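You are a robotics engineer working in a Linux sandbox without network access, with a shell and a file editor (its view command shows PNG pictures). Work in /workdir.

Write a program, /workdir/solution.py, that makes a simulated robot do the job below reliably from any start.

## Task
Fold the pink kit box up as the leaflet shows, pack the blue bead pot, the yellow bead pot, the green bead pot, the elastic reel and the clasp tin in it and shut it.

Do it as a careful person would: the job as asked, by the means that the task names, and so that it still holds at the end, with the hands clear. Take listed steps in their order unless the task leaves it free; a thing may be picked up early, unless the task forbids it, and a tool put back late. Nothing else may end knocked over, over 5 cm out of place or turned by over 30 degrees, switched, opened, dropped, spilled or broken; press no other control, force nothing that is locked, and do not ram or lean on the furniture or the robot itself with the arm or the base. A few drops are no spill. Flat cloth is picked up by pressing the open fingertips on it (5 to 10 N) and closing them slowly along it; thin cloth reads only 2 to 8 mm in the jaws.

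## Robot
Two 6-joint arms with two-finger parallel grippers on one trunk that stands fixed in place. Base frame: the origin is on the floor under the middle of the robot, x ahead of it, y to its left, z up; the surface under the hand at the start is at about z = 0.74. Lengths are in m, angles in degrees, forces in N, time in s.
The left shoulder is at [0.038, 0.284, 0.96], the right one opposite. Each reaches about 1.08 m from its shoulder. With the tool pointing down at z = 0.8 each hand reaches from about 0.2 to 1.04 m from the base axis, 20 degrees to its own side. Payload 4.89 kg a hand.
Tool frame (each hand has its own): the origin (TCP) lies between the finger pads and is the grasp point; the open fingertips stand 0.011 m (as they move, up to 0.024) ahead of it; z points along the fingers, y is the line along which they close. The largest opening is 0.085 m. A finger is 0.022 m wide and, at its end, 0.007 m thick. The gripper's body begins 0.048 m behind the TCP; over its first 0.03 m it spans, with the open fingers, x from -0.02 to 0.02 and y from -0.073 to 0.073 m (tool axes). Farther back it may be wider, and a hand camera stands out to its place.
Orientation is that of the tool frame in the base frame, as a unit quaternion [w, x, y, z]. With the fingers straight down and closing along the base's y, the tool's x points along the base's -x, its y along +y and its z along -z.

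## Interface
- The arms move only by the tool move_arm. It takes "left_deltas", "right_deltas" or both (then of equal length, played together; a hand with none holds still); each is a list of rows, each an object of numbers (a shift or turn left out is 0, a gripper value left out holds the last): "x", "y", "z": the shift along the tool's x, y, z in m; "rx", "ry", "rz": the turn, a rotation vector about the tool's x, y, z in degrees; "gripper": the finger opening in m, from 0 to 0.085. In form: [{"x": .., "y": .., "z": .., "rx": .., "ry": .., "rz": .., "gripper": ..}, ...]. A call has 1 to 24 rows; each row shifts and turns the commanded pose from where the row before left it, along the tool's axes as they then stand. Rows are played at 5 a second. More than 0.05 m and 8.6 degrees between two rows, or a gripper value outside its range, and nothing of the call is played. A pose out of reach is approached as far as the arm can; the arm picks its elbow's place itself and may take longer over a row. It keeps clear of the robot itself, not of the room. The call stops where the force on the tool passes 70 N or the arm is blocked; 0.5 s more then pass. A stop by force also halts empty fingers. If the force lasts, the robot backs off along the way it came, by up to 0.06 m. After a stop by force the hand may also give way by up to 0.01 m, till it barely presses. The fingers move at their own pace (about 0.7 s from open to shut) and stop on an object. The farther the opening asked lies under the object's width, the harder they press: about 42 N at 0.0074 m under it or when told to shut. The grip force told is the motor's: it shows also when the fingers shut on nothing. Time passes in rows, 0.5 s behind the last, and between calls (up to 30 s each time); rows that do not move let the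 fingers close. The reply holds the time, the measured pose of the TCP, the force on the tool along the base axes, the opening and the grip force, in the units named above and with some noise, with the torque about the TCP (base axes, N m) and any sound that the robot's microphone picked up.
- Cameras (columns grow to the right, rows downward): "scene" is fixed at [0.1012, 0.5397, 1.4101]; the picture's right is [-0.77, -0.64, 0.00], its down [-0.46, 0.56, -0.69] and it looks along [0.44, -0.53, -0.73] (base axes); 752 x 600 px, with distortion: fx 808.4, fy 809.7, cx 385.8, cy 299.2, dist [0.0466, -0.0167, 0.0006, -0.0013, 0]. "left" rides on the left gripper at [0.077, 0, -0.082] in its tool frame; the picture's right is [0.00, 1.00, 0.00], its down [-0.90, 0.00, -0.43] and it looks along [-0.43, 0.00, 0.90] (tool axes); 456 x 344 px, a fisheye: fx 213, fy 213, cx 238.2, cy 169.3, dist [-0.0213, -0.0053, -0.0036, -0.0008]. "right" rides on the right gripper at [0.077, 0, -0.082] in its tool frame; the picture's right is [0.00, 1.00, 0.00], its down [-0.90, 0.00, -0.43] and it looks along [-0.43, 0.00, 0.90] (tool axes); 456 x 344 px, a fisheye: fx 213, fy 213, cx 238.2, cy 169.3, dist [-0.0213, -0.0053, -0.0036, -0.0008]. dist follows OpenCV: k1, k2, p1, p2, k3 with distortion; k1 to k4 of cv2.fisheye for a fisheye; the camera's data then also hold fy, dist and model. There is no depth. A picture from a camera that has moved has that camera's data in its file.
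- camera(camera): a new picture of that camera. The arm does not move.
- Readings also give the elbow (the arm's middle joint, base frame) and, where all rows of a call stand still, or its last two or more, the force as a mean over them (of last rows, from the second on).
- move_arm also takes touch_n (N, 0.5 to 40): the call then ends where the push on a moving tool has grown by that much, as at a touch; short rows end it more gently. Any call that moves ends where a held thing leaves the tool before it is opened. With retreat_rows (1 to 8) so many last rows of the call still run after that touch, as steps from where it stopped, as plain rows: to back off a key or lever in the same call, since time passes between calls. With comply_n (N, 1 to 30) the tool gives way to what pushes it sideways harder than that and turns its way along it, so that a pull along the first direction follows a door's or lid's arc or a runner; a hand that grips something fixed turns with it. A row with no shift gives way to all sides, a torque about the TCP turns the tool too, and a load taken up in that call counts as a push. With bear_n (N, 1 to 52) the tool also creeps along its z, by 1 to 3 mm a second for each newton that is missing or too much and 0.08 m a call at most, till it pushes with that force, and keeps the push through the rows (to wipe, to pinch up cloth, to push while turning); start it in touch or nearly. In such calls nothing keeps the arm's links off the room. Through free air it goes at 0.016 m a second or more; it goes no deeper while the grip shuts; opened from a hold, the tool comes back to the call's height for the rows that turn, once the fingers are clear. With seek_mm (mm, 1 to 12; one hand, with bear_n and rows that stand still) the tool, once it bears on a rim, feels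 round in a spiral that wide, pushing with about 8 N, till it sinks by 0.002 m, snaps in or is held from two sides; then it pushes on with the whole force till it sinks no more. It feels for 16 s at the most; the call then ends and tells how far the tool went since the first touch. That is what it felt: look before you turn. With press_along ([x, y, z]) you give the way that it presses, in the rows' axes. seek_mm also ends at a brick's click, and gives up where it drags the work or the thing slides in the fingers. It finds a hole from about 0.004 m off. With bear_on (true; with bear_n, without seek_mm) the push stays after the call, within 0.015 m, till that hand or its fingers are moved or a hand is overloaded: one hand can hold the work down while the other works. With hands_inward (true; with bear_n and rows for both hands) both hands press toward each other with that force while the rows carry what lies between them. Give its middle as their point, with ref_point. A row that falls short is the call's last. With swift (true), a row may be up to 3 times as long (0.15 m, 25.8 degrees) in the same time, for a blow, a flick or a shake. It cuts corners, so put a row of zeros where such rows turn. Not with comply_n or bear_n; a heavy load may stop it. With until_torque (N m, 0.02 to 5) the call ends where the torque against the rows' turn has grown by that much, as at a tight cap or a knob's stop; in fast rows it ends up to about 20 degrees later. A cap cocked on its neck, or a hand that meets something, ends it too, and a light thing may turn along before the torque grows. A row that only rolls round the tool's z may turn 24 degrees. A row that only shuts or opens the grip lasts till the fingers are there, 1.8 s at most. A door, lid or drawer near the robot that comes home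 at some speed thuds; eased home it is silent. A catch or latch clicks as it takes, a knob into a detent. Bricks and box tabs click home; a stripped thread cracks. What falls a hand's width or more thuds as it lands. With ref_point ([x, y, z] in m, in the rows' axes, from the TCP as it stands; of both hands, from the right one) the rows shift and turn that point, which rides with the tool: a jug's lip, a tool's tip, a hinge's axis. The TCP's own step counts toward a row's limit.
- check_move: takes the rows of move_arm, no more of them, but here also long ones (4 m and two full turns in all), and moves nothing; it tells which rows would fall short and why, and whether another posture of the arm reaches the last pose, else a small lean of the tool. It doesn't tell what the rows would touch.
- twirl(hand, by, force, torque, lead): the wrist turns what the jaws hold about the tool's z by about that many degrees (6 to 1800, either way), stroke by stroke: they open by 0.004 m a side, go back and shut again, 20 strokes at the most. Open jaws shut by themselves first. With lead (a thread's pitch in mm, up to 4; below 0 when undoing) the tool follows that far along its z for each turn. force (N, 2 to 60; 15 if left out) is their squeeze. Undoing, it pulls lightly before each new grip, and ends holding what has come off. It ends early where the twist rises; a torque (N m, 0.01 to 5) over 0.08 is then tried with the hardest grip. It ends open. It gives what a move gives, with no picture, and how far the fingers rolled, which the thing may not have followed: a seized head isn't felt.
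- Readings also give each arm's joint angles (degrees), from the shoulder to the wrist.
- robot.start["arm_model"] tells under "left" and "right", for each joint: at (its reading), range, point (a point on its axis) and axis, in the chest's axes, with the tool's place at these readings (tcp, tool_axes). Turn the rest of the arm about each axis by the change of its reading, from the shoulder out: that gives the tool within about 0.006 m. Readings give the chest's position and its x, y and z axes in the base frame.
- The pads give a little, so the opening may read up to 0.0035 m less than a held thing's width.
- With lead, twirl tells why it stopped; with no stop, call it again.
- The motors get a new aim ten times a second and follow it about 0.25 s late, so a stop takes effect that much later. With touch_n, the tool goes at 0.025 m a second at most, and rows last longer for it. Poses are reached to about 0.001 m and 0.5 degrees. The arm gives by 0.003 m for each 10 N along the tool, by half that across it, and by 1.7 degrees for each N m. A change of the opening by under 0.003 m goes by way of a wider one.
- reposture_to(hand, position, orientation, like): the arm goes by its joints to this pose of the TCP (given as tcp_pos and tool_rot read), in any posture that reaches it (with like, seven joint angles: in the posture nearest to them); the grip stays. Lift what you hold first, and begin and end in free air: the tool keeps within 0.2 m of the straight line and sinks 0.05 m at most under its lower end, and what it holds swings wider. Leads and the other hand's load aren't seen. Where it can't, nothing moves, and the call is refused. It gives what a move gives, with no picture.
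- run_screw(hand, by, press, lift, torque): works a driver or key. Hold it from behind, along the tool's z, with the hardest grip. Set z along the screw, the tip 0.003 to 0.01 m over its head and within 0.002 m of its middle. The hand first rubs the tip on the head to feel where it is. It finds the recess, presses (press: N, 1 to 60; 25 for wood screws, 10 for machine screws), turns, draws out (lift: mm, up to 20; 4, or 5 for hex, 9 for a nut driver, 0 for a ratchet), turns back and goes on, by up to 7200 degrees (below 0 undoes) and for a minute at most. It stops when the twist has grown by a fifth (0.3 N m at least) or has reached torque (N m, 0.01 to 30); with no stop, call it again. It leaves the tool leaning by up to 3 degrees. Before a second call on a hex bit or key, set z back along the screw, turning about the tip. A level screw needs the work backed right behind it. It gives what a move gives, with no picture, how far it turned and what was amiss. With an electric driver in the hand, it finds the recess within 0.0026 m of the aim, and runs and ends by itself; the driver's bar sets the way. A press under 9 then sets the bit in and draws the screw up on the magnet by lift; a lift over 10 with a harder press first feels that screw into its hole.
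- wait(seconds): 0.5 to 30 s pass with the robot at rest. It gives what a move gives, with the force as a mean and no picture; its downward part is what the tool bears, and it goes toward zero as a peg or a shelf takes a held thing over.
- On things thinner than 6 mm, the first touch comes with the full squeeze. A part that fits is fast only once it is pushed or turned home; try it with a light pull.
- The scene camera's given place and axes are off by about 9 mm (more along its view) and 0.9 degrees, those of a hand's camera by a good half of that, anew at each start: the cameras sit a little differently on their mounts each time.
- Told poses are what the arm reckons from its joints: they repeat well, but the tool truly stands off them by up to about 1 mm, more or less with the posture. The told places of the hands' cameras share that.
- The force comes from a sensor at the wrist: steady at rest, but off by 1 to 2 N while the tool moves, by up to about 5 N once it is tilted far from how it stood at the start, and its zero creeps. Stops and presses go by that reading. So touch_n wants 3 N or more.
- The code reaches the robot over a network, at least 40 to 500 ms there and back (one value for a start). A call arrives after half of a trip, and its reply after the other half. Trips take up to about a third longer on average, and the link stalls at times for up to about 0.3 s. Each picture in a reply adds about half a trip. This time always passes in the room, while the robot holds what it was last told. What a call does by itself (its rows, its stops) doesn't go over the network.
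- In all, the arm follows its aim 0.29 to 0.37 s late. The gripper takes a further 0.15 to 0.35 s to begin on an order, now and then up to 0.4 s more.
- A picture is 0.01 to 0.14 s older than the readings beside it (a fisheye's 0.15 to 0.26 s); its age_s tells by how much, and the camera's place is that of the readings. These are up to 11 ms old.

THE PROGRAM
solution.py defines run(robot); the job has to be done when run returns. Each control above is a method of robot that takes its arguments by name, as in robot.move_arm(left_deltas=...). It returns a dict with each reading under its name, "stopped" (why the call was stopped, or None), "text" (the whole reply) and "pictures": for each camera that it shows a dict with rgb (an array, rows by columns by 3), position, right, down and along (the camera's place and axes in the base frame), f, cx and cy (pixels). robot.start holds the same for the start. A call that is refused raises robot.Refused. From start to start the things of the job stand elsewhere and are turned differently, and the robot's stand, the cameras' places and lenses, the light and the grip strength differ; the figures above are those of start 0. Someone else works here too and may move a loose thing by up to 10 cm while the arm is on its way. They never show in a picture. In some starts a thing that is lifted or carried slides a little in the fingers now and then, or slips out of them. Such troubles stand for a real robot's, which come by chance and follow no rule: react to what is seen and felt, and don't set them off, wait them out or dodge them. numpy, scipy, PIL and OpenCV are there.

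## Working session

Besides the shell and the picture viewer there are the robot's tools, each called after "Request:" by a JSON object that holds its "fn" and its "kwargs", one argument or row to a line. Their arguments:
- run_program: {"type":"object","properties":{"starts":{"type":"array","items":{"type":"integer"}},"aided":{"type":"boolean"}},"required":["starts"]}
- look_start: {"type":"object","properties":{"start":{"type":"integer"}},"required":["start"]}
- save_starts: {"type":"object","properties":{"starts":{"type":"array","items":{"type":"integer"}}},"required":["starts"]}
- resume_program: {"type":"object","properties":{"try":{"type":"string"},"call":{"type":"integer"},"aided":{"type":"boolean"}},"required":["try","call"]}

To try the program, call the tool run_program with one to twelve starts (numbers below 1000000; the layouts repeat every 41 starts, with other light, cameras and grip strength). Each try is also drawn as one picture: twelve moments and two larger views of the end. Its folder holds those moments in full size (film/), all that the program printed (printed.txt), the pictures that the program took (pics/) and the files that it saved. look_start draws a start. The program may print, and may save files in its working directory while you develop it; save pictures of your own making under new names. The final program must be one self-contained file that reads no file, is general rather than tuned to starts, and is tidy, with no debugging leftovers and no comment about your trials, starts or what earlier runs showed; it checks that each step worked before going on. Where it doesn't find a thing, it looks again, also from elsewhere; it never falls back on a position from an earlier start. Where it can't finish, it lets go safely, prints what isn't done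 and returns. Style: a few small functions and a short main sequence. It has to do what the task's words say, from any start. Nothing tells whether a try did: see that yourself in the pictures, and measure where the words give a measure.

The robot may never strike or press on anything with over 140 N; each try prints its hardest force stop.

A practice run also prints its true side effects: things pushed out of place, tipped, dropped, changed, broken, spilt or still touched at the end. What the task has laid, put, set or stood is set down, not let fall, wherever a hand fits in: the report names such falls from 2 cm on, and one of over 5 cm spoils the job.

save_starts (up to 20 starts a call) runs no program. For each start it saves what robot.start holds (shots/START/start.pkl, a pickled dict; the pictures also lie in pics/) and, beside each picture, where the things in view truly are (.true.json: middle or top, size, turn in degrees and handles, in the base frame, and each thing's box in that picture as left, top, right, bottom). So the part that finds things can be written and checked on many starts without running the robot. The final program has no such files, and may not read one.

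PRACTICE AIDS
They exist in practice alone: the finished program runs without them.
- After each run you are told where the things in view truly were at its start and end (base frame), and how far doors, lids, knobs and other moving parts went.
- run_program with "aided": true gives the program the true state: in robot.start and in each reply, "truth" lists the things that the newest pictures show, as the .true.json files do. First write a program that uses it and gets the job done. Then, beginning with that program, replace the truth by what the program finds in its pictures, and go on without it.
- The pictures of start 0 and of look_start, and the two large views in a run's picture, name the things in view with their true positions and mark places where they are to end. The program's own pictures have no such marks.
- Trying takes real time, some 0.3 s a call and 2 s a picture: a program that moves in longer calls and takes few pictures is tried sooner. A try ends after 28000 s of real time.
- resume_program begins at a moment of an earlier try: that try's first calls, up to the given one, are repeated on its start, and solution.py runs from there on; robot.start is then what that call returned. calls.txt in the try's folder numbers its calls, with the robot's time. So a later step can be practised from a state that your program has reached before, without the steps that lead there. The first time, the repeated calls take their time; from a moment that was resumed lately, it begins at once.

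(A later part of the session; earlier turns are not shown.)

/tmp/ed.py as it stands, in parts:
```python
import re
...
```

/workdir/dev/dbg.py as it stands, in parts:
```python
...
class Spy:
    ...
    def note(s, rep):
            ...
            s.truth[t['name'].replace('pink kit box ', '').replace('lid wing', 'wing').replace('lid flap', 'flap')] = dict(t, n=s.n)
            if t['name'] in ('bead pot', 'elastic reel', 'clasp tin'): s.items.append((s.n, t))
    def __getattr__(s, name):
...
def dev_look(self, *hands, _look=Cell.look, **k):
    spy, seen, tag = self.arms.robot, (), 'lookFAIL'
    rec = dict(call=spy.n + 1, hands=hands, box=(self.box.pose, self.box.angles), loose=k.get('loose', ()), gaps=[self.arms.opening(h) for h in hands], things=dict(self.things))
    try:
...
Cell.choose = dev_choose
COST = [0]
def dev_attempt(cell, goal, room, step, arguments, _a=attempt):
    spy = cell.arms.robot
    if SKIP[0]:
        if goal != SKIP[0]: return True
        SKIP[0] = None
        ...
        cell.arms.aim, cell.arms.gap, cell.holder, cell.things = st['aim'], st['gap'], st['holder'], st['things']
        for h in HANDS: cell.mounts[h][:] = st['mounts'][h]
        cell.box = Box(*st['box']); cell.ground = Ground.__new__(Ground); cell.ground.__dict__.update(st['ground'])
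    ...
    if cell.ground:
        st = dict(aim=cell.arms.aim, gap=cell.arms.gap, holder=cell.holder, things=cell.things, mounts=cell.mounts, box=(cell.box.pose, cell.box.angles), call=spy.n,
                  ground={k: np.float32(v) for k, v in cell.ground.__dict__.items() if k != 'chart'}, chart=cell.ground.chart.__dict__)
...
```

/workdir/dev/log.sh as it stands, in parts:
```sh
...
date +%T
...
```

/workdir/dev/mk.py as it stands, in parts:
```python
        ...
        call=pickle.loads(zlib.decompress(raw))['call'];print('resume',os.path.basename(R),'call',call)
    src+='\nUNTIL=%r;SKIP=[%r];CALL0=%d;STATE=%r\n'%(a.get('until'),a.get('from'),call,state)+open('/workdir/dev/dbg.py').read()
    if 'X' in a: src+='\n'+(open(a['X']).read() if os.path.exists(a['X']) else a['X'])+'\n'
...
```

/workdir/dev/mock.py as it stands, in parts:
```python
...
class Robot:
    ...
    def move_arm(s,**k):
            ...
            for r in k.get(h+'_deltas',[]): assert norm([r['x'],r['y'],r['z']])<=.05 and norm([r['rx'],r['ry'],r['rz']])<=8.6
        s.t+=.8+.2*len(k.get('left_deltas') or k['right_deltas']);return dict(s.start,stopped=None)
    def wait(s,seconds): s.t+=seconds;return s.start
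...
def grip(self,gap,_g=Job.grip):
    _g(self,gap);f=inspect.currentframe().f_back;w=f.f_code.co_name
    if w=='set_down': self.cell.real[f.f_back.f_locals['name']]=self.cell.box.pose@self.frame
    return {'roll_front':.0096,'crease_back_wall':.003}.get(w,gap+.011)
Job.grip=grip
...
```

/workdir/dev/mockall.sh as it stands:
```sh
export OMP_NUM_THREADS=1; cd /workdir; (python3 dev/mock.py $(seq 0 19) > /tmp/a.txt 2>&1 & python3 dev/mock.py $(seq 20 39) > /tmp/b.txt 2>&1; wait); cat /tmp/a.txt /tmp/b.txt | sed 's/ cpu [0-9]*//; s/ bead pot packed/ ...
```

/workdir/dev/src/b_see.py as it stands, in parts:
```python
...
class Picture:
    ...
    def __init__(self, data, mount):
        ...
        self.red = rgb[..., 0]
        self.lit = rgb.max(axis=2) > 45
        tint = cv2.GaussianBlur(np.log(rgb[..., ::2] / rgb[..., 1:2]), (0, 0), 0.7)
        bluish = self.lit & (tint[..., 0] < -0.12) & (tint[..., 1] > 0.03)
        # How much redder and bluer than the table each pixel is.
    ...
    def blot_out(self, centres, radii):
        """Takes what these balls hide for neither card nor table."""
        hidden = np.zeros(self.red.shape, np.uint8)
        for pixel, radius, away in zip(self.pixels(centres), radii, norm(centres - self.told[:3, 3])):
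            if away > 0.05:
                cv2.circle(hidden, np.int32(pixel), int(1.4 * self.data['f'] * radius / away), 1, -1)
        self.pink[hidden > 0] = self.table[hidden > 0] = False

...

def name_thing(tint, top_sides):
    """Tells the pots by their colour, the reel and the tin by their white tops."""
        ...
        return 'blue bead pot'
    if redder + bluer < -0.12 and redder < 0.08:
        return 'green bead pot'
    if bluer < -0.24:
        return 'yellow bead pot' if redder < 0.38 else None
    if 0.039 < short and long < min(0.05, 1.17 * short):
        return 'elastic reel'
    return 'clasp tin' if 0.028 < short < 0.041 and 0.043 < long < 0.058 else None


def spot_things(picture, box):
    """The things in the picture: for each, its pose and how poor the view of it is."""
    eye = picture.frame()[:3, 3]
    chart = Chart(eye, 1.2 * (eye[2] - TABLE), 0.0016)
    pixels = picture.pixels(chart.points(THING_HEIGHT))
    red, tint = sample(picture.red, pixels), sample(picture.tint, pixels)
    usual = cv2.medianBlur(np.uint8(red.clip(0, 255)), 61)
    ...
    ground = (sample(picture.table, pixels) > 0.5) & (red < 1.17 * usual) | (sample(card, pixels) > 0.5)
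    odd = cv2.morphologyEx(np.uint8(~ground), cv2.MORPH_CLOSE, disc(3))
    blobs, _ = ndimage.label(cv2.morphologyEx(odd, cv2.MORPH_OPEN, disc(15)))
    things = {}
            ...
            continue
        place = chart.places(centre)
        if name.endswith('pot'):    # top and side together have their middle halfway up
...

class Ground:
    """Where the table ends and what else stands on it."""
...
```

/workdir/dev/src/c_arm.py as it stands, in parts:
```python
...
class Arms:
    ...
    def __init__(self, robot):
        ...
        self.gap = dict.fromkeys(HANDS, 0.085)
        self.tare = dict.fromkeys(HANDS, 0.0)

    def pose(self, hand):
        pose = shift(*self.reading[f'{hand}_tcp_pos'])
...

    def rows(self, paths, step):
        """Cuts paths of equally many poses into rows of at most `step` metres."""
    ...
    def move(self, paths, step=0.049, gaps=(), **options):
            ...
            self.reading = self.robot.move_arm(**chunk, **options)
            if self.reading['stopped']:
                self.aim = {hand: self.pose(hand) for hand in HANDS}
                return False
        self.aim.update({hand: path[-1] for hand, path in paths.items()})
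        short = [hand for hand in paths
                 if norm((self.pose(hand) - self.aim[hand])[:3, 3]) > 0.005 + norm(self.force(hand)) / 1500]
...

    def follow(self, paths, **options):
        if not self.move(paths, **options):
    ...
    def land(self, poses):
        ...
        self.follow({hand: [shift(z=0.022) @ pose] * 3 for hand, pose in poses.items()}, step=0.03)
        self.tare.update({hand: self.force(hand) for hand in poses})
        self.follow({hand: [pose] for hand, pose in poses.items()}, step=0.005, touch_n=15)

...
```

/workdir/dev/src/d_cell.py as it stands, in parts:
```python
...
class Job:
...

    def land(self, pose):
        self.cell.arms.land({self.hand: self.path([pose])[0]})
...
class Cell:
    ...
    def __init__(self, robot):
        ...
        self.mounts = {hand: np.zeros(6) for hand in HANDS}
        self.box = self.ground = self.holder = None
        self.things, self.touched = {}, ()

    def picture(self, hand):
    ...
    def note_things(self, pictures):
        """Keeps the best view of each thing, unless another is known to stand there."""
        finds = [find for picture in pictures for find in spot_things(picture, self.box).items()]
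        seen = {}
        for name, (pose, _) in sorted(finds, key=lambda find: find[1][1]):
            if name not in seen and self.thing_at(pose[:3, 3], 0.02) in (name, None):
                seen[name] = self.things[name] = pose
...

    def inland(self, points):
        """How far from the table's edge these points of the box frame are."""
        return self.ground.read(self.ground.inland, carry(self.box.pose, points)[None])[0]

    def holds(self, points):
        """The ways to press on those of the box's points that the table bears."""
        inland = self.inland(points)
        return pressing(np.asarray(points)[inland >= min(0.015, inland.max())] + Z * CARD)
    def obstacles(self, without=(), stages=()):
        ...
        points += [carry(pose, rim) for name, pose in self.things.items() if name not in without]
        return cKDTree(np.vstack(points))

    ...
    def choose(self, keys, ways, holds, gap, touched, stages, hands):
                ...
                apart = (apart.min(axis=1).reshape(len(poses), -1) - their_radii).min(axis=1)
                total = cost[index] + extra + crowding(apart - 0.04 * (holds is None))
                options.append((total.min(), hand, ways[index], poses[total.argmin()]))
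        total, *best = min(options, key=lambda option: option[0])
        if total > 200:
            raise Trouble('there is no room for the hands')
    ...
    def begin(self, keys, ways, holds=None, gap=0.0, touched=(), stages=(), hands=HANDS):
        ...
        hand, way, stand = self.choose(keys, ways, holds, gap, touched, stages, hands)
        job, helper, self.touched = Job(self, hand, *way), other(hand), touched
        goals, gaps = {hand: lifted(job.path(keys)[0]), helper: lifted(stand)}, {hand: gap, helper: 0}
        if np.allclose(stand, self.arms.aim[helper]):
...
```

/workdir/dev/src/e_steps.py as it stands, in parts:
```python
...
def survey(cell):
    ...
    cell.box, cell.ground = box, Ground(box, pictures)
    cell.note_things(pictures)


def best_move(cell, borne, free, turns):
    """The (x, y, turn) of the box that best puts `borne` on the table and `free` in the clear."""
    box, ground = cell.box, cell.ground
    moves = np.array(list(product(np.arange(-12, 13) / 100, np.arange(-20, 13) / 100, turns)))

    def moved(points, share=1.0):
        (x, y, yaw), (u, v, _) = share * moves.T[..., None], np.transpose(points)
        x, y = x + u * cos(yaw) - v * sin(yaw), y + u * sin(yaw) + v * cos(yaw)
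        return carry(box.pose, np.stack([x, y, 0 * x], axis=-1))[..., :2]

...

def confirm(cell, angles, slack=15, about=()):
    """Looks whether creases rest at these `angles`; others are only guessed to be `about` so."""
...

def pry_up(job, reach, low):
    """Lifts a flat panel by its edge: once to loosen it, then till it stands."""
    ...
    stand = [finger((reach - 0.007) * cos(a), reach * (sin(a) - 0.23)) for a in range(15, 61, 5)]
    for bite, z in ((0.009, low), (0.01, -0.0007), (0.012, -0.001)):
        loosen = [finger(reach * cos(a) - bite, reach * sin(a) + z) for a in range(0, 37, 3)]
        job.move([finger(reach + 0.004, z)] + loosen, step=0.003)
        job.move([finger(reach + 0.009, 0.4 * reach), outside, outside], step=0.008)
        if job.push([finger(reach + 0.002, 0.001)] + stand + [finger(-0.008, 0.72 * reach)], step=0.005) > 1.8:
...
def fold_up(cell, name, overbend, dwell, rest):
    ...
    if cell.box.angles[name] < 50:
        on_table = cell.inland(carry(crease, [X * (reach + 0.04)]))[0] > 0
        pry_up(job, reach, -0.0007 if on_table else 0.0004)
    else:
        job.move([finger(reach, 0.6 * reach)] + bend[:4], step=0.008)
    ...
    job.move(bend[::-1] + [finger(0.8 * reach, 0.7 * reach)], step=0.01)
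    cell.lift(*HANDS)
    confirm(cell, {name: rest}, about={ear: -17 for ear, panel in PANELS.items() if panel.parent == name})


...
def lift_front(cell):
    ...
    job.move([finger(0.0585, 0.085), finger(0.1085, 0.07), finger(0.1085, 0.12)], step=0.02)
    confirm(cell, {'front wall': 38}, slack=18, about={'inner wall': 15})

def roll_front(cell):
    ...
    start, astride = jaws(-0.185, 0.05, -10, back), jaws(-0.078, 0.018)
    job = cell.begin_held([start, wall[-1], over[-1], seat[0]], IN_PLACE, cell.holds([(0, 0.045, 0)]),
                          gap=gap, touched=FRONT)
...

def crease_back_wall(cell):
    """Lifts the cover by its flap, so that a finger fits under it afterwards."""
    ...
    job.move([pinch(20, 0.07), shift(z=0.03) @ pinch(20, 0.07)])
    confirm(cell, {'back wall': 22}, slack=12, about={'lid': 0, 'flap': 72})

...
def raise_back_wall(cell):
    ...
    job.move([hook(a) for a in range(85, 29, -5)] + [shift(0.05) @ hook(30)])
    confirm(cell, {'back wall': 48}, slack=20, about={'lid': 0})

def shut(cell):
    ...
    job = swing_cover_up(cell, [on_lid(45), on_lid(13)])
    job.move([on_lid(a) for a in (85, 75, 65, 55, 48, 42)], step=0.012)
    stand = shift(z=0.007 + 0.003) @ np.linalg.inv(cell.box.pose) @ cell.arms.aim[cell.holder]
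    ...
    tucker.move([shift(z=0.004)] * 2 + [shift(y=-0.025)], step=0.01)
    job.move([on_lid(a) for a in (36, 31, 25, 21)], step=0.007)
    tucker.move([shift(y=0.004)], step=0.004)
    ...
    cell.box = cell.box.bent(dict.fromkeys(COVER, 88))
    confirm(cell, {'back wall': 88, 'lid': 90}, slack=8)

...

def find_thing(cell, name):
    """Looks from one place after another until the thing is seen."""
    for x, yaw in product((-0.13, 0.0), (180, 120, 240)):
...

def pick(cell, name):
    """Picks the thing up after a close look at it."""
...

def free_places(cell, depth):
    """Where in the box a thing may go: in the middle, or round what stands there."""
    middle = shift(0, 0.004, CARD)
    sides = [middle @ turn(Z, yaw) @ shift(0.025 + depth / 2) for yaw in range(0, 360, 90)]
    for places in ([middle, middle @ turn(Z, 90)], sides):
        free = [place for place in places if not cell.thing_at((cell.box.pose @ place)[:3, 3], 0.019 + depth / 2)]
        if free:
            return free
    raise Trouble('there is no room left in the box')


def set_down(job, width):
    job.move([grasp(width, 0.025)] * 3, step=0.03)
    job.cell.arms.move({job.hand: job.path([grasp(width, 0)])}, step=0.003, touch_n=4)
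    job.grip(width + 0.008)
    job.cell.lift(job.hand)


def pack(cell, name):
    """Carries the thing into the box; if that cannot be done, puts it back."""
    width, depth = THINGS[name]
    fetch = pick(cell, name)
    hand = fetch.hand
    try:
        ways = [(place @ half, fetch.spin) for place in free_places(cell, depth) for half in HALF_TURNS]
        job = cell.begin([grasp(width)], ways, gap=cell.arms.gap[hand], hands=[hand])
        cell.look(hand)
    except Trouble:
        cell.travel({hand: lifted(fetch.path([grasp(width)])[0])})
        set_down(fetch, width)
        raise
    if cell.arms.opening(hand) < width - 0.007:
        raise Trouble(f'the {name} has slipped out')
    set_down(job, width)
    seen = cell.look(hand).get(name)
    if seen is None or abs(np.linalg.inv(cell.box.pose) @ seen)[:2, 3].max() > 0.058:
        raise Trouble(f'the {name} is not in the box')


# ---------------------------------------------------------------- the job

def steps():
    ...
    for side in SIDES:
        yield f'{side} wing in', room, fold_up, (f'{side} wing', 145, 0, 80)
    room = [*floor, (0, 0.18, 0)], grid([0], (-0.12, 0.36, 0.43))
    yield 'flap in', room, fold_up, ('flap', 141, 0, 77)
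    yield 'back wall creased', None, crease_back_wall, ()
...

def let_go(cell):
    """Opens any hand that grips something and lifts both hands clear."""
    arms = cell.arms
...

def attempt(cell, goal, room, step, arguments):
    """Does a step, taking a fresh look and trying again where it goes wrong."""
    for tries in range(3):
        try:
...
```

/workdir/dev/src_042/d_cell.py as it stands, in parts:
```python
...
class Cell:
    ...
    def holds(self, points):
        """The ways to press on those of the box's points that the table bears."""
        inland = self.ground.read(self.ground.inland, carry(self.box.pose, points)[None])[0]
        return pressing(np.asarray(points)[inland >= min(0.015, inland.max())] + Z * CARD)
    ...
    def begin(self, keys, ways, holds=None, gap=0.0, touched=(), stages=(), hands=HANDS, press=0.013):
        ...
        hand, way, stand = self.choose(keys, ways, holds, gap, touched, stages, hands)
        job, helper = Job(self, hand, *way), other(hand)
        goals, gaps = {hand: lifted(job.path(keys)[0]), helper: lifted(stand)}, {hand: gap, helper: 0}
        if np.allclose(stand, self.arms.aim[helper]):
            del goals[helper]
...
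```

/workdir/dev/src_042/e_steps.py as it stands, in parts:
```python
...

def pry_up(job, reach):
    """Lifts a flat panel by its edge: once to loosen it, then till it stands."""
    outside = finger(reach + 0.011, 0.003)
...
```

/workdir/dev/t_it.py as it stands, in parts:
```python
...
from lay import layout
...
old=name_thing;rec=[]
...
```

View /workdir/dev/m.png

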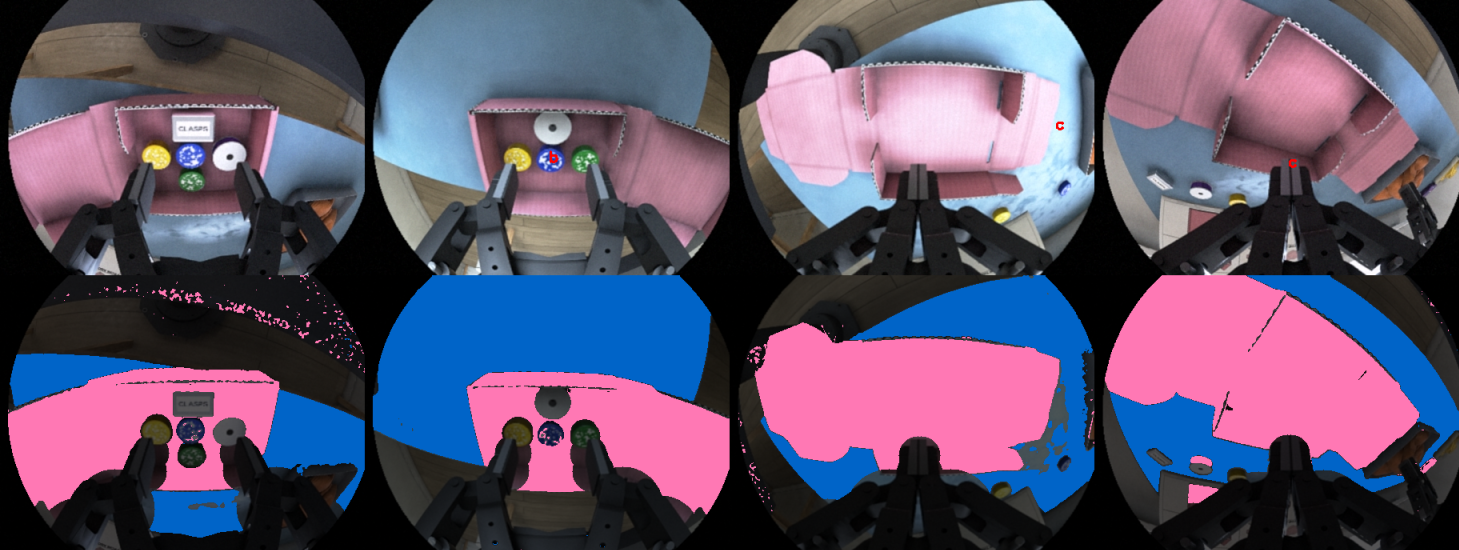

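```bash
cd /workdir; cp -r dev/src dev/src_049; python3 - <<'EOF'
exec(open('/tmp/ed.py').read())
sub(B,"""        hidden = np.zeros(self.red.shape, np.uint8)
        for pixel, radius, away""","""        for pixel, radius, away""")
sub(B,"""cv2.circle(hidden, np.int32""","""cv2.circle(self.hidden, np.int32""")
sub(B,"""self.pink[hidden > 0] = self.table[hidden > 0] = False""","""self.pink[self.hidden > 0] = self.table[self.hidden > 0] = False""")
sub(B,"""        self.lit = rgb.max(axis=2) > 45
""","""        self.lit = rgb.max(axis=2) > 45
        self.hidden = np.zeros(self.red.shape, np.uint8)
""")
sub(B,"""    if redder + bluer < -0.12 and redder < 0.08:
        return 'green bead pot'
""","""    if redder < 0.08:
        return 'green bead pot' if redder + bluer < -0.12 else None
""")
block(B,"    blobs, _ = ndimage.label(cv2.morphologyEx(odd","        place = chart.places(centre)","""    cores, count = ndimage.label(cv2.erode(odd, disc(15)))
    hidden, things = sample(picture.hidden, pixels), {}
    for index in range(1, count + 1):
        blob = cv2.dilate(np.uint8(cores == index), disc(15)) > 0
        if not 0.0008 < blob.sum() * chart.pitch ** 2 < 0.0036 or hidden[blob].mean() > 0.05:
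            continue
        around = (cv2.dilate(np.uint8(blob), disc(9)) > 0) & ~blob
        centre, sides, yaw = rectangle(blob & (red >= 0.85 * np.percentile(red[blob], 80)))
        name = name_thing(tint[blob].mean(axis=0), np.multiply(sides, chart.pitch))
        if not name or ground[around].mean() < 0.6:
            continue
""")
EOF
cd dev; python3 t_things.py 045 | cut -c1-700 | sed 's/start//g; s/ bead pot//g'
```

```text
45_20 16 FALSE elastic reel [38.6  3.5] 249
45_20 59 FALSE green [52.   5.8] 15
45_20 86 FALSE green [54.4  7.6] 22
45_24 72 FALSE green [86.5 -5.4] 13
45_24 119 FALSE clasp tin [97.2  5.8] 333
45_24 221 FALSE green [87.6 -4.1] 15
45_24 235 FALSE green [87.8 -4.3] 13
45_24 282 FALSE clasp tin [ 64.1 -29.3] 163
24 287 miss bead; 24 287 miss bead; 24 300 miss bead; 24 300 miss bead; 24 300 miss elas; 45_28 100 FALSE green [68.1 23. ] 19
45_28 154 FALSE blue [58.9  9.5] 13
45_28 168 FALSE yellow [61.1 -6.9] 14
28 250 miss bead; 28 250 miss elas; 28 272 miss bead; 28 312 miss bead; 28 317 miss bead; 28 322 miss bead; 28 328 miss bead; 28 328 miss bead; 28 328 miss bead; 28 333 miss bead; 28 342 miss bead; 28 342 miss bead; 28 342 miss bead; 28 342 miss elas; 28 347 miss bead; 28 347 miss bead; 28 347 miss elas; 28 347 miss clas; 45_28 348 FALSE elastic reel [28.2  8.8] 58
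45_37 16 FALSE blue [65.6 14.8] 14
45_37 74 FALSE yellow [67.7 -5.8] 16
45_37 199 FALSE green [65.5  2.3] 14
37 265 miss bead; 37 278 miss bead; 45_37 280 FALSE green [35.6 45.1] 563
37 291 miss bead; 37 291 miss bead; 37 291 miss elas; 37 342 miss bead; 045_4 16 FALSE clasp tin [78.3 14.6] 425
045_4 21 FALSE yellow [28.7 -4. ] 452
045_4 88 FALSE clasp tin [76.9 15.6] 427
045_4 93 FALSE yellow [28.6 -5. ] 452
045_4 109 FALSE green [73.7 -9.5] 13
045_4 202 FALSE yellow [79.5 -3. ] 12
045_4 212 FALSE green [60.7 21.6] 319
045_4 246 FALSE yellow [79.5 -2.9] 13

in box 73 found 44 false 24 {'yel': [1.9, 3.3, 3.4], 'blu': [1.9, 5.1, 5.4], 'gre': [1.5, 2.5, 2.6], 'cla': [0.8, 2.1, 2.5], 'ela': [0.8, 1.1, 1.6]}
```

```bash
cd /workdir/dev; cat > /tmp/v.py <<'EOF'
import sys;sys.path.insert(0,'/workdir/dev')
import rp
from rp import *
s=open('/workdir/dev/src/b_see.py').read();s=s[s.index('def spot_things'):s.index('class Ground')]
s=s.replace("        if not name or","        top=blob & (red >= 0.85 * np.percentile(red[blob], 80));print('  ',name,chart.places(centre)[:2]*100,'area %.0f'%(blob.sum()*2.56),'tint',tint[blob].mean(0)*100,'top',tint[top].mean(0)*100,'red %.0f/%.0f'%(red[top].mean(),np.median(red[around])),np.multiply(sides,1.6),'around %.2f'%ground[around].mean(),'poor %.2f'%(norm(chart.places(centre)-eye)+norm((chart.places(centre)-eye)[:2])))\n        if not name or")
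exec(s)
for n,c in (('045_start28',347),('045_start24',300),('045_start37',291),('045_start4',88),('045_start4',16),('045_start4',21),('045_start20',16),('045_start24',282),('045_start24',119),('045_start28',336),('045_start4',212),('045_start37',280)):
    r=Run(n);l=[l for l in r.looks() if l['call']==c][0];print(n,c)
    for p in l['pics'](): spot_things(p,l['box'])
EOF
python3 /tmp/v.py | sed 's/ bead pot//' | grep -v blue
```

```text
045_start28 347
   None [29.4  9.1] area 2624 tint [11.8  9.1] top [ 20.  -14.2] red 234/88 [66.5 45.2] around 0.76 poor 0.32
   green [34.8  9.7] area 1728 tint [ -9.3 -40.4] top [ -1.7 -30. ] red 137/81 [47.4 29.5] around 0.80 poor 0.40
045_start24 300
   None [67.7  0.5] area 1503 tint [ 21.6 -14. ] top [ 21.3 -14. ] red 208/95 [40.8 21.3] around 0.85 poor 0.31
045_start37 291
   clasp tin [ 68.1 -16.2] area 1979 tint [ 18.3 -15.9] top [ 19.7 -17.5] red 252/129 [31.9 47.8] around 0.92 poor 0.45
   green [ 38.9 -13.6] area 1500 tint [ -9.4 -50.6] top [ -1.6 -42.6] red 164/138 [37.2 32.1] around 0.92 poor 0.40
045_start4 88
   clasp tin [76.9 15.6] area 1221 tint [ 10.1 -10.3] top [ 10.1 -10.3] red 216/217 [51.2 28.8] around 0.72 poor 0.53
045_start4 16
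   clasp tin [78.   4.5] area 1382 tint [ 9.5 -8.4] top [ 9.5 -8.4] red 212/220 [43.2 38.4] around 0.85 poor 0.55
   clasp tin [78.3 14.6] area 1249 tint [  9.2 -11.1] top [  9.2 -11.1] red 218/212 [49.6 32. ] around 0.66 poor 0.53
045_start4 21
   yellow [29.6 -3. ] area 1697 tint [ 28.8 -25.2] top [ 29.5 -25.5] red 126/151 [86.4 24. ] around 0.88 poor 0.66
   None [ 64.9 -35.7] area 2345 tint [ 20.2 -14.6] top [ 23.2 -18. ] red 173/103 [68.8 30.4] around 0.92 poor 0.89
   clasp tin [ 58.  -22.6] area 1910 tint [ 18.5 -12.8] top [ 19.8 -14.5] red 251/149 [31.4 47.6] around 0.90 poor 0.66
   None [54.4  8. ] area 822 tint [ 25.3 -11.3] top [ 25.3 -11.3] red 259/259 [30.4 32. ] around 0.54 poor 0.62
   None [58.3 19.4] area 1147 tint [ 22.9 -11.5] top [ 23.5 -11.7] red 256/259 [41.  32.5] around 0.70 poor 0.81
   clasp tin [63.8 21.3] area 1751 tint [ 20.5 -11.6] top [ 22.  -11.7] red 252/254 [40.  51.2] around 0.75 poor 0.91
045_start20 16
   None [52.3 -5.2] area 1633 tint [15.5 -5.6] top [15.8 -5.8] red 243/211 [70.4 36.8] around 0.66 poor 0.58
   None [52.3  2.2] area 1403 tint [12.7 -5.4] top [12.7 -5.4] red 234/218 [58.2 31.9] around 0.72 poor 0.63
   elastic reel [38.6  3.5] area 1667 tint [20.4 -6.3] top [20.4 -6.3] red 258/257 [45.3 49.6] around 0.73 poor 0.48
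   green [52.5  7.3] area 2125 tint [-17.9 -34.7] top [  0.7 -23. ] red 203/168 [36.8 33.6] around 0.93 poor 0.69
045_start24 282
   clasp tin [ 64.1 -29.3] area 1260 tint [ 23.6 -21.8] top [ 24.6 -22.9] red 171/125 [33.6 51.2] around 0.83 poor 0.59
   None [ 84.6 -28.9] area 3512 tint [ 25.5 -18. ] top [ 26.4 -21. ] red 178/95 [91.8 44.1] around 0.91 poor 0.76
   clasp tin [ 78.5 -21.6] area 2012 tint [ 20.8 -14.1] top [ 23.9 -16.3] red 248/102 [29.8 45.3] around 0.93 poor 0.59
   elastic reel [ 83.5 -12.7] area 2455 tint [25.5 -3. ] top [ 22.3 -16.2] red 247/126 [40.7 40.7] around 0.98 poor 0.59
   None [67.7  6.4] area 1731 tint [ 39.9 -95.4] top [  32.4 -108.5] red 225/92 [32.8 35.1] around 0.65 poor 0.39
045_start24 119
   green [88. -5.] area 1638 tint [-33.2 -50.5] top [ -7.7 -40.4] red 133/94 [20.8 32. ] around 0.98 poor 0.65
   yellow [96.  -1.5] area 2634 tint [ 26.1 -58.1] top [ 30.7 -57.2] red 242/138 [33.6 32. ] around 0.96 poor 0.68
   clasp tin [97.2  5.8] area 1500 tint [ 10.9 -12.6] top [ 10.9 -12.7] red 209/183 [35.6 53.5] around 0.67 poor 0.61
045_start28 336
   clasp tin [ 57.3 -21.7] area 1644 tint [ 17.6 -13. ] top [ 18.2 -13.5] red 226/87 [47.7 30.4] around 0.86 poor 0.29
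045_start4 212
   None [71.4 19.7] area 1452 tint [  2.  -12.8] top [  2.  -12.8] red 196/219 [38.4 43.2] around 0.76 poor 0.96
   green [60.1 20.6] area 1096 tint [ -3.1 -10.7] top [ -3.1 -10.7] red 183/181 [20.8 62.4] around 0.61 poor 0.84
045_start37 280
   elastic reel [61.3 23.9] area 1710 tint [ 18.8 -15.1] top [ 19.7 -16.1] red 255/116 [41.6 41.6] around 0.98 poor 0.28
   green [36.6 44.4] area 2417 tint [-6.4 -5.9] top [-6.4 -5.9] red 179/175 [136.   20.8] around 0.85 poor 0.72
```

```bash
cd /workdir; python3 - <<'EOF'
exec(open('/tmp/ed.py').read())
# ---- seeing
block(B,"def name_thing","    if 0.039 < short",'''def name_thing(tint, top_sides, contrast):
    """Tells the pots by their colour, the reel and the tin by their white tops."""
    redder, bluer = tint
    short, long = sorted(top_sides)
    if long > 0.058:
        return None
    if bluer > 0.08 and bluer > redder:
        return 'blue bead pot'
    if redder < 0.08:
        return 'green bead pot' if redder + bluer < -0.2 else None
    if bluer < -0.3:
        return 'yellow bead pot' if redder < 0.45 else None
    if contrast < 1.15:
        return None
''')
sub(B,"0.043 < long < 0.058 else","long > 0.043 else")
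sub(B,"def spot_things(picture, box):\n    \"\"\"The things in the picture: for each,","def spot_things(picture, box, packed=()):\n    \"\"\"The things in the picture but those `packed`: for each,")
sub(B,"""    pixels = picture.pixels(chart.points(THING_HEIGHT))
""","""    points = chart.points(THING_HEIGHT)
    pixels = picture.pixels(points)
""")
sub(B,"""    odd = cv2.morphologyEx""","""    for pose in packed:
        ground |= norm(points - carry(box.pose @ pose, Z * THING_HEIGHT)) < 0.023
    odd = cv2.morphologyEx""")
sub(B,"""        centre, sides, yaw = rectangle(blob & (red >= 0.85 * np.percentile(red[blob], 80)))
        name = name_thing(tint[blob].mean(axis=0), np.multiply(sides, chart.pitch))
""","""        bright = np.percentile(red[blob], 80)
        centre, sides, yaw = rectangle(blob & (red >= 0.85 * bright))
        name = name_thing(tint[blob].mean(axis=0), np.multiply(sides, chart.pitch),
                          bright / (np.median(red[around]) + 1))
""")
# ---- arms
sub(C,"""        self.tare = dict.fromkeys(HANDS, 0.0)
""","""        self.tare = dict.fromkeys(HANDS, 0.0)
        self.clicks = 0
""")
sub(C,"""    def rows(self, paths""","""    def miss(self, hands):
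        return max(norm((self.pose(hand) - self.aim[hand])[:3, 3]) for hand in hands)

    def rows(self, paths""")
sub(C,"""            if self.reading['stopped']:
""","""            self.clicks += self.reading['text'].count('click')
            if self.reading['stopped']:
""")
block(C,"        short = [hand for hand in paths","    def follow","""        return 'out of reach' not in self.reading['text'] or self.miss(paths) < 0.015

""")
block(C,"        self.tare.update({hand: self.force","        self.follow({hand: [pose] for","""        self.settle(poses)
""")
sub(C,"""    def land(self""",'''    def settle(self, hands):
        """Zeroes the force of hands that rest in free air, and any drift of their aim."""
        if self.miss(hands) > 0.0015:
            self.wait(1)
            self.aim.update({hand: self.pose(hand) for hand in hands})
        self.tare.update({hand: self.force(hand) for hand in hands})

    def land(self''')
# ---- cell
sub(D,"""        self.box = self.ground = self.holder = None
        self.things, self.touched = {}, ()
""","""        self.box = self.ground = self.holder = self.job = None
        self.things, self.packed, self.touched, self.failed = {}, {}, (), []
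""")
sub(D,"""        finds = [find for picture in pictures for find in spot_things(picture, self.box).items()]
""","""        finds = [find for picture in pictures
                 for find in spot_things(picture, self.box, self.packed.values()).items()]
""")
sub(D,"if name not in seen and self.thing_at","if name not in (*seen, *self.packed) and self.thing_at")
sub(D,"""        return cKDTree(np.vstack(points))""","""        points += [carry(self.box.pose @ pose, rim) for pose in self.packed.values()]
        return cKDTree(np.vstack(points))""")
sub(D,"""                total = cost[index] + extra + crowding(apart - 0.04 * (holds is None))
""","""                total = cost[index] + extra + crowding(apart - 0.04 * (holds is None))
                total += 8 * sum(job.hand == hand and np.allclose((job.frame, job.spin), ways[index], atol=0.01)
                                 for job in self.failed if job)
""")
sub(D,"""        job, helper, self.touched = Job(self, hand, *way), other(hand), touched
""","""        job, helper = Job(self, hand, *way), other(hand)
        self.job, self.touched = job, touched
""")
# ---- steps
sub(E,"""    cell.note_things(pictures)


def best_move""",'''    cell.note_things(pictures)
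    find_things(cell, THINGS)


def find_things(cell, names):
    """Looks from one place after another until these things have been seen."""
    for yaw, ahead in product((180, 120, 240), (0.55, 0.72, 0.38)):
        if not all(name in cell.things for name in names):
            cell.note_things(look_round(cell, [(ahead, y, TABLE + 0.26) for y in (0.2, -0.2)], [yaw]))


def best_move''')
block(E,"def confirm","def pry_up",'''def confirm(cell, angles, slack=25, about=()):
    """Looks whether creases rest at these `angles`; others are only guessed to be `about` so."""
    guesses = {**angles, **dict(about)}
    cell.box = cell.box.bent(guesses)
    cell.look(*HANDS, loose=list(guesses))
    for name, angle in angles.items():
        if abs(cell.box.angles[name] - angle) > slack:
            raise Trouble(f'the {name} rests at {cell.box.angles[name]:.0f} degrees')
    cell.box = cell.box.bent(angles)


''')
sub(E,"def pry_up(job, reach, low):","def pry_up(job, reach):")
sub(E,"((0.009, low), (0.01, -0.0007), (0.012, -0.001))","((0.009, -0.0007), (0.01, -0.0007), (0.012, -0.001))")
sub(E,"""        job.move([finger(reach + 0.004, z)] + loosen, step=0.003)
""","""        job.move([pose @ turn(Z, 4) for pose in (finger(reach + 0.004, z), *loosen)], step=0.003)
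""")
sub(E,"""        on_table = cell.inland(carry(crease, [X * (reach + 0.04)]))[0] > 0
        pry_up(job, reach, -0.0007 if on_table else 0.0004)
""","""        pry_up(job, reach)
""")
sub(E,"{'front wall': 38}, slack=18,","{'front wall': 35}, slack=20,")
block(E,"""    job = cell.begin_held([start, wall[-1]""","def crease_back_wall",'''    job = cell.begin_held([start, wall[-1], over[-1], seat[0]], IN_PLACE, cell.holds([(0, 0.045, 0)]), 0.016,
                          gap=gap, touched=FRONT)
    job.move(wall)
    job.move(over)
    cell.box = cell.box.bent(dict(zip(FRONT, (89.5, 82, 97, 90, 90))))
    job.move([jaws(-0.066, 0.04), astride], step=0.004)
    for _ in range(2):
        job.move(seat, step=0.003)
        job.move([astride], step=0.006)
        thickness = job.grip(0)
        if cell.arms.clicks < 2:
            job.move([shift(z=-0.005) @ astride] * 3 + [astride], step=0.003)
        job.grip(gap)
        if 0.006 < thickness < 0.0125:
            return
    raise Trouble('the tabs are not in their slots')


''')
sub(E,"{'back wall': 22}, slack=12,","{'back wall': 22}, slack=16,")
sub(E,"{'back wall': 48}, slack=20,","{'back wall': 48},")
sub(E,"(85, 75, 65, 55, 48, 42)], step=0.012)","(85, 75, 65, 55, 48, 42)], step=0.012, touch_n=10)")
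sub(E,"(36, 31, 25, 21)], step=0.007)","(36, 31, 25, 21)], step=0.007, touch_n=10)")
sub(E,"'lid': 90}, slack=8)","'lid': 90}, slack=12)")
block(E,"def find_thing(","def pick","")
sub(E,"""        find_thing(cell, name)
""","""        find_things(cell, [name])
        if name not in cell.things:
            raise Trouble(f'the {name} is not to be seen')
""")
block(E,"def free_places","# ---------------------------------------------------------------- the job",'''def free_places(cell, depth):
    """Where the next thing may go: first the middle, then beside it, then before and behind it."""
    middle, count = shift(0, 0.004, CARD), len(cell.packed)
    if not count:
        return [middle, middle @ turn(Z, 90)]
    places = [middle @ turn(Z, yaw + 90 * (count > 2)) @ shift(0.025 + depth / 2) for yaw in (0, 180)]
    return [place for place in places if all(norm((place - pose)[:3, 3]) > 0.02 for pose in cell.packed.values())]


def lower(job, width):
    """Lowers the held thing till it stands; gives how far above its place that is."""
    arms, (down,) = job.cell.arms, job.path([grasp(width, 0)])
    job.move([grasp(width, 0.025)] * 3, step=0.03)
    arms.settle([job.hand])
    arms.move({job.hand: [down]}, step=0.003, touch_n=4)
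    return (arms.pose(job.hand) - down)[2, 3]


def pack(cell, name):
    """Carries the thing into the box; if that cannot be done, takes it back."""
    width, depth = THINGS[name]
    fetch = pick(cell, name)
    hand, back = fetch.hand, lifted(cell.arms.aim[fetch.hand])
    try:
        ways = [(place @ half, fetch.spin) for place in free_places(cell, depth) for half in HALF_TURNS]
        job = cell.begin([grasp(width)], ways, gap=cell.arms.gap[hand], hands=[hand])
        cell.look(hand)
        if lower(job, width) > 0.012:
            raise Trouble(f'something is in the way of the {name}')
    except Trouble:
        cell.lift(hand)
        cell.travel({hand: back})
        lower(fetch, width)
        raise
    if cell.arms.opening(hand) < width - 0.007:
        raise Trouble(f'the {name} has slipped out')
    job.grip(width + 0.008)
    cell.lift(hand)
    picture = cell.picture(hand)
    top = carry(cell.box.pose @ job.frame, grid(*[(-0.008, 0, 0.008)] * 2) + Z * THING_HEIGHT)
    if sample(picture.pink, picture.pixels(top)[None]).mean() > 0.7:
        raise Trouble(f'the {name} is not in its place')
    cell.things.pop(name, None)
    cell.packed[name] = job.frame


''')
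sub(E,"(f'{side} wing', 145, 0, 80)","(f'{side} wing', 150, 15, 90)")
sub(E,"('flap', 141, 0, 77)","('flap', 141, 0, 74)")
sub(E,"for tries in range(3):","for tries in range(5):")
sub(E,"""    for tries in range(5):
""","""    cell.failed = []
    for tries in range(5):
""")
sub(E,"""            let_go(cell)
""","""            cell.failed.append(cell.job)
            let_go(cell)
""")
sub(E,"""    cell.lift(*HANDS)
    cell.travel({hand: parked(hand) for hand in HANDS})
""","""    attempt(cell, 'hands clear', None, park, ())
""")
sub(E,"def attempt(","""def park(cell):
    cell.lift(*HANDS)
    cell.travel({hand: parked(hand) for hand in HANDS})


def attempt(""")
sub(D,'''    def inland(self, points):
        """How far from the table's edge these points of the box frame are."""
        return self.ground.read(self.ground.inland, carry(self.box.pose, points)[None])[0]

''','')
sub(D,"inland = self.inland(points)","inland = self.ground.read(self.ground.inland, carry(self.box.pose, points)[None])[0]")
G='/workdir/dev/dbg.py'
sub(G,"        for h in HANDS: cell.mounts","        cell.packed = st.get('packed', {}); cell.arms.clicks = st.get('clicks', 0)\n        for h in HANDS: cell.mounts")
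sub(G,"things=cell.things, mounts","things=cell.things, packed=cell.packed, clicks=cell.arms.clicks, mounts")
sub(G,"things=dict(self.things))","things=dict(self.things), packed=dict(self.packed))")
sub(G,"COST = [0]","""COST = [0]
def dev_settle(self, hands, _s=Arms.settle):
    m = self.miss(hands); aim = dict(self.aim); _s(self, hands)
    if m > .0015: log('  %d settle %.1f ->' % (self.robot.n, m * 1e3), *[(self.aim[h] - aim[h])[:3, 3] * 1e3 for h in hands])
Arms.settle = dev_settle""")
EOF
sed -n 50,90p dev/mock.py
cat > /tmp/x.py <<'EOF'
def t(cell):
    a = cell.arms; p = a.aim['right']
    a.move({'right': [shift(.7) @ p]}); log(a.miss(['right']))
    a.move({'right': [p]*3}); log(a.miss(['right']))
    raise StopIteration
def steps(): yield 'x', None, t, ()
EOF
python3 dev/mk.py X=/tmp/x.py
```

```text
Cell.look=look
def choose(self,*a,_c=Cell.choose):
    hand,way,stand=_c(self,*a);S=np.linalg.inv(self.box.pose)@stand
    if V: print('    %s spin %.0f | other tip %s lean %s yaw %.0f | %.1f'%(hand,np.degrees(np.arctan2(way[1][1,0],way[1][0,0])),carry(S,Z*TIP)*100,np.degrees(np.arcsin(-S[:2,2])).round(),np.degrees(np.arctan2(S[1,0],S[0,0])),COST[-1]))
    if V and COST[-1]>30:
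        P=np.array(Job(self,None,*way).path(a[0]));c,r,sp=arm_balls(hand,P,a[3]);c2,r2,sp2=arm_balls(other(hand),stand,0)
        O=self.obstacles(a[4]);d,i=O.query(c);d=d-r;k=np.unravel_index(d.argmin(),d.shape);d2,i2=self.obstacles((),a[5]).query(c2);d2=d2-r2
        hh=norm(c[:,:,None]-c2)-r[:,None]-r2;kk=np.unravel_index(hh.argmin(),hh.shape)
        print('    WHY',goal,hand,'spare',(sp*1e3).round(),'roll',roll_of(hand,P).round(),'ob %.0f key%d ball%d at'%(d.min()*1e3,*k),O.data[i[k]],'| other sp %.0f ob %.0f b%d | hh %.0f'%(sp2*1e3,d2.min()*1e3,d2.argmin(),hh.min()*1e3),*kk)
    return hand,way,stand
Cell.choose=choose
for s in [int(a) for a in sys.argv[1:] if a!='-v'] or range(40):
    d,T,c,yaw=layout(s);r=Robot(d);cell=Cell(r);cell.box=Box(shift(c.real,c.imag,TABLE)@turn(Z,yaw));cell.ground,has=ground_of(cell.box,T)
    TREE=cKDTree(np.vstack([cell.ground.clutter,TRUNK]))
    its=[t for n in('bead pot','elastic reel','clasp tin') for t in T if t['name']==n];its=its[:1]*(5-len(its))+its
    cell.real={n:shift(*t['centre'][:2],TABLE)@turn(Z,t['yaw']+90) for n,t in zip(THINGS,its)};cell.things=dict(cell.real)
    for h,p in zip(HANDS,sorted(carry(cell.box.pose,[(0,-.1,.13),(0,.2,.13)]),key=lambda p:-p[1])): cell.arms.aim[h]=tool(p,180);cell.arms.gap[h]=0
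    msg='';t0=time.time()
    for goal,room,f,a in list(steps())[1:]:
        W.clear();COST.clear();p0=cell.box.pose
        if V: print(goal)
        try:
            if room: make_room(cell,*room)
            f(cell,*a)
        except Trouble as e: msg+=' [%s FAIL %.0f]'%(goal,max(COST));continue
        if p0 is not cell.box.pose: D=np.linalg.inv(p0)@cell.box.pose;msg+=' '+''.join(w[0] for w in goal.split())+'(%.0f,%.0f,%.0f)'%(*D[:2,3]*100,np.degrees(np.arctan2(D[1,0],D[0,0])))
        bad=['c%.0f'%max(COST)]*int(max(COST,default=0)>40) if COST else []
        bad+=['%s%.0f'%(k,W[k]*1e3) for k in('hh','ob','sp') if W.get(k,9)<.006]+['%s%.0f'%(k,W[k]) for k,l in(('roll',163),) if W.get(k,0)>l]
        if bad: msg+=' [%s %s]'%(goal,' '.join(bad))
    print(s,has,'yaw %.0f x %.2f t %.0f cpu %.0f'%(yaw,c.real,r.t,time.time()-t0),msg,flush=True)
```

Request:
{"fn": "resume_program", "kwargs": {
  "try": "045_start28",
  "call": 1
}}

```text
start 28: the program ran to its end; ended at 5 s after 2 calls; force stops 1, the hardest at 70 N; side effects: none; picture: runs/050_start28/film.png
truly, at the start (base frame, m): pink kit box middle [0.363, -0.027, 0.741], turned 172.0 degrees; bead pot middle [0.592, 0.108, 0.748], turned 180.0 degrees; pink kit box inside top [0.363, -0.029, 0.743], turned 172.0 degrees; bead pot middle [0.61, -0.055, 0.748], turned 173.0 degrees; bead pot middle [0.7, 0.228, 0.748], turned -138.0 degrees; elastic reel middle [0.583, -0.134, 0.748], turned 122.0 degrees; clasp tin middle [0.573, -0.219, 0.748], turned 37.0 degrees; leaflet middle [0.782, -0.041, 0.873], turned -98.0 degrees; orange t-shirt middle [0.487, 0.424, 0.77], its own corners (two of the hem, then the upper outer ends) [[0.505, 0.417, 0.745], [0.471, 0.475,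 0.745], [0.449, 0.511, 0.749], [0.553, 0.351, 0.745]], the middle of its top edge [0.487, 0.539, 0.745], 24% lying open; pink kit box left lid wing middle [0.426, -0.249, 0.741], turned to 0.0 degrees (shut 90.0, open 0.0); pink kit box left back ear middle [0.45, -0.146, 0.741], turned to 0.0 degrees (shut 90.0, open 0.0); grey basket middle [0.48, 0.44, 0.76], turned -90.0 degrees; pink kit box left front ear middle [0.478, 0.066, 0.741], turned to -0.0 degrees (shut 90.0, open 0.0); pink kit box inner wall middle [0.385, 0.135, 0.741], turned to -0.0 degrees (shut 90.0, open 0.0); pink kit box left side middle [0.464, -0.04, 0.741], turned to -0.0 degrees (shut 90.0, open 0.0); pink kit box wall top middle [0.381, 0.107, 0.741], turned to -0.0 degrees (shut 90.0, open 0.0)
truly, at the end (base frame, m): pink kit box middle [0.363, -0.027, 0.741], turned 172.0 degrees; bead pot middle [0.592, 0.108, 0.748], turned 180.0 degrees; pink kit box inside top [0.363, -0.029, 0.743], turned 172.0 degrees; bead pot middle [0.61, -0.055, 0.749], turned 173.0 degrees; bead pot middle [0.7, 0.228, 0.748], turned -138.0 degrees; elastic reel middle [0.583, -0.134, 0.748], turned 122.0 degrees; clasp tin middle [0.573, -0.219, 0.748], turned 37.0 degrees; leaflet middle [0.757, -0.094, 0.881], turned -65.0 degrees; orange t-shirt middle [0.487, 0.424, 0.77], its own corners (two of the hem, then the upper outer ends) [[0.505, 0.417, 0.745], [0.471, 0.475, 0.745], [0.449, 0.511, 0.749], [0.553, 0.351, 0.745]], the middle of its top edge [0.487, 0.539, 0.745], 24% lying open; pink kit box left lid wing middle [0.426, -0.249, 0.741], turned to 0.0 degrees (shut 90.0, open 0.0); pink kit box left back ear middle [0.45, -0.146, 0.741], turned to 0.0 degrees (shut 90.0, open 0.0); grey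 basket middle [0.48, 0.44, 0.76], turned -90.0 degrees; pink kit box left front ear middle [0.478, 0.066, 0.741], turned to -0.0 degrees (shut 90.0, open 0.0); pink kit box inner wall middle [0.385, 0.135, 0.741], turned to -0.0 degrees (shut 90.0, open 0.0); pink kit box left side middle [0.464, -0.04, 0.741], turned to -0.0 degrees (shut 90.0, open 0.0); pink kit box wall top middle [0.381, 0.107, 0.741], turned to -0.0 degrees (shut 90.0, open 0.0)
truly, parts that move: pink kit box left lid wing turns from 90 (shut) to 0 (open) degrees: 0 at the start, 0 to 0 on the way, 0 at the end; pink kit box left back ear turns from 90 (shut) to 0 (open) degrees: 0 at the start, 0 to 0 on the way, 0 at the end; pink kit box left front ear turns from 90 (shut) to 0 (open) degrees: -0 at the start, -0 to -0 on the way, -0 at the end; pink kit box inner wall turns from 90 (shut) to 0 (open) degrees: -0 at the start, -0 to -0 on the way, -0 at the end; pink kit box left side turns from 90 (shut) to 0 (open) degrees: -0 at the start, -0 to -0 on the way, -0 at the end; pink kit box wall top turns from 90 (shut) to 0 (open) degrees: -0 at the start, -0 to -0 on the way, -0 at the end
```

```bash
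cd /workdir; bash dev/log.sh 1 . 330
```

```text
17:22:05
#### 050_start28 3 4.7 s move_arm
== x  call 0 t 0 real 0
  [1] ['t'] right hand out of reach, approached as far as the arm can: row 6 (row 6: joint 3 at its end (1 is at the shoulder); short by 0.048 m and 0.0 degrees) | stopped in row 6 (right hand): the force on the tool passed its limit at 70 N (the readings are fr
0.0
0.0004898979485566723
end real 6 17:21:51
```

```bash
cd /workdir; python3 - <<'EOF'
exec(open('/tmp/ed.py').read())
M='/workdir/dev/mock.py'
sub(M,"return dict(s.start,stopped=None)","return dict(s.start,stopped=None,text='')")
sub(M,"    if w=='set_down': self.cell.real[f.f_back.f_locals['name']]=self.cell.box.pose@self.frame\n","    if w=='pick': self.cell.real.pop(f.f_locals['name'])\n")
sub(M,"Cell.look=look\n","Cell.look=look\nclass P0: pink=np.zeros((9,9));pixels=staticmethod(lambda p:p[:,:2])\nCell.picture=lambda s,h:P0\nArms.opening=lambda s,h:.06\n")
sub('/workdir/dev/mockall.sh',r" s/ \[lid shut FAIL [0-9]*\]//;","")
EOF
(bash dev/mockall.sh > /tmp/mock.txt 2>&1 &)
cat dev/x_shut.py > /tmp/x.py; cat >> /tmp/x.py <<'EOF'
def shut(cell, _s=shut):
    peeking(True)
    try: _s(cell)
    finally: peeking(False); peek(cell, 'end')
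def park(cell, _p=park):
    _p(cell); cell.arms.wait(10); peek(cell, 'parked')
    a = cell.arms; p = a.aim['right']
    a.move({'right': [shift(z=.7) @ p]}); log(a.miss(['right']))
    a.move({'right': [shift(z=.3) @ p]*3}); log(a.miss(['right']))
EOF
python3 dev/mk.py X=/tmp/x.py
```

```text
(no output)
```

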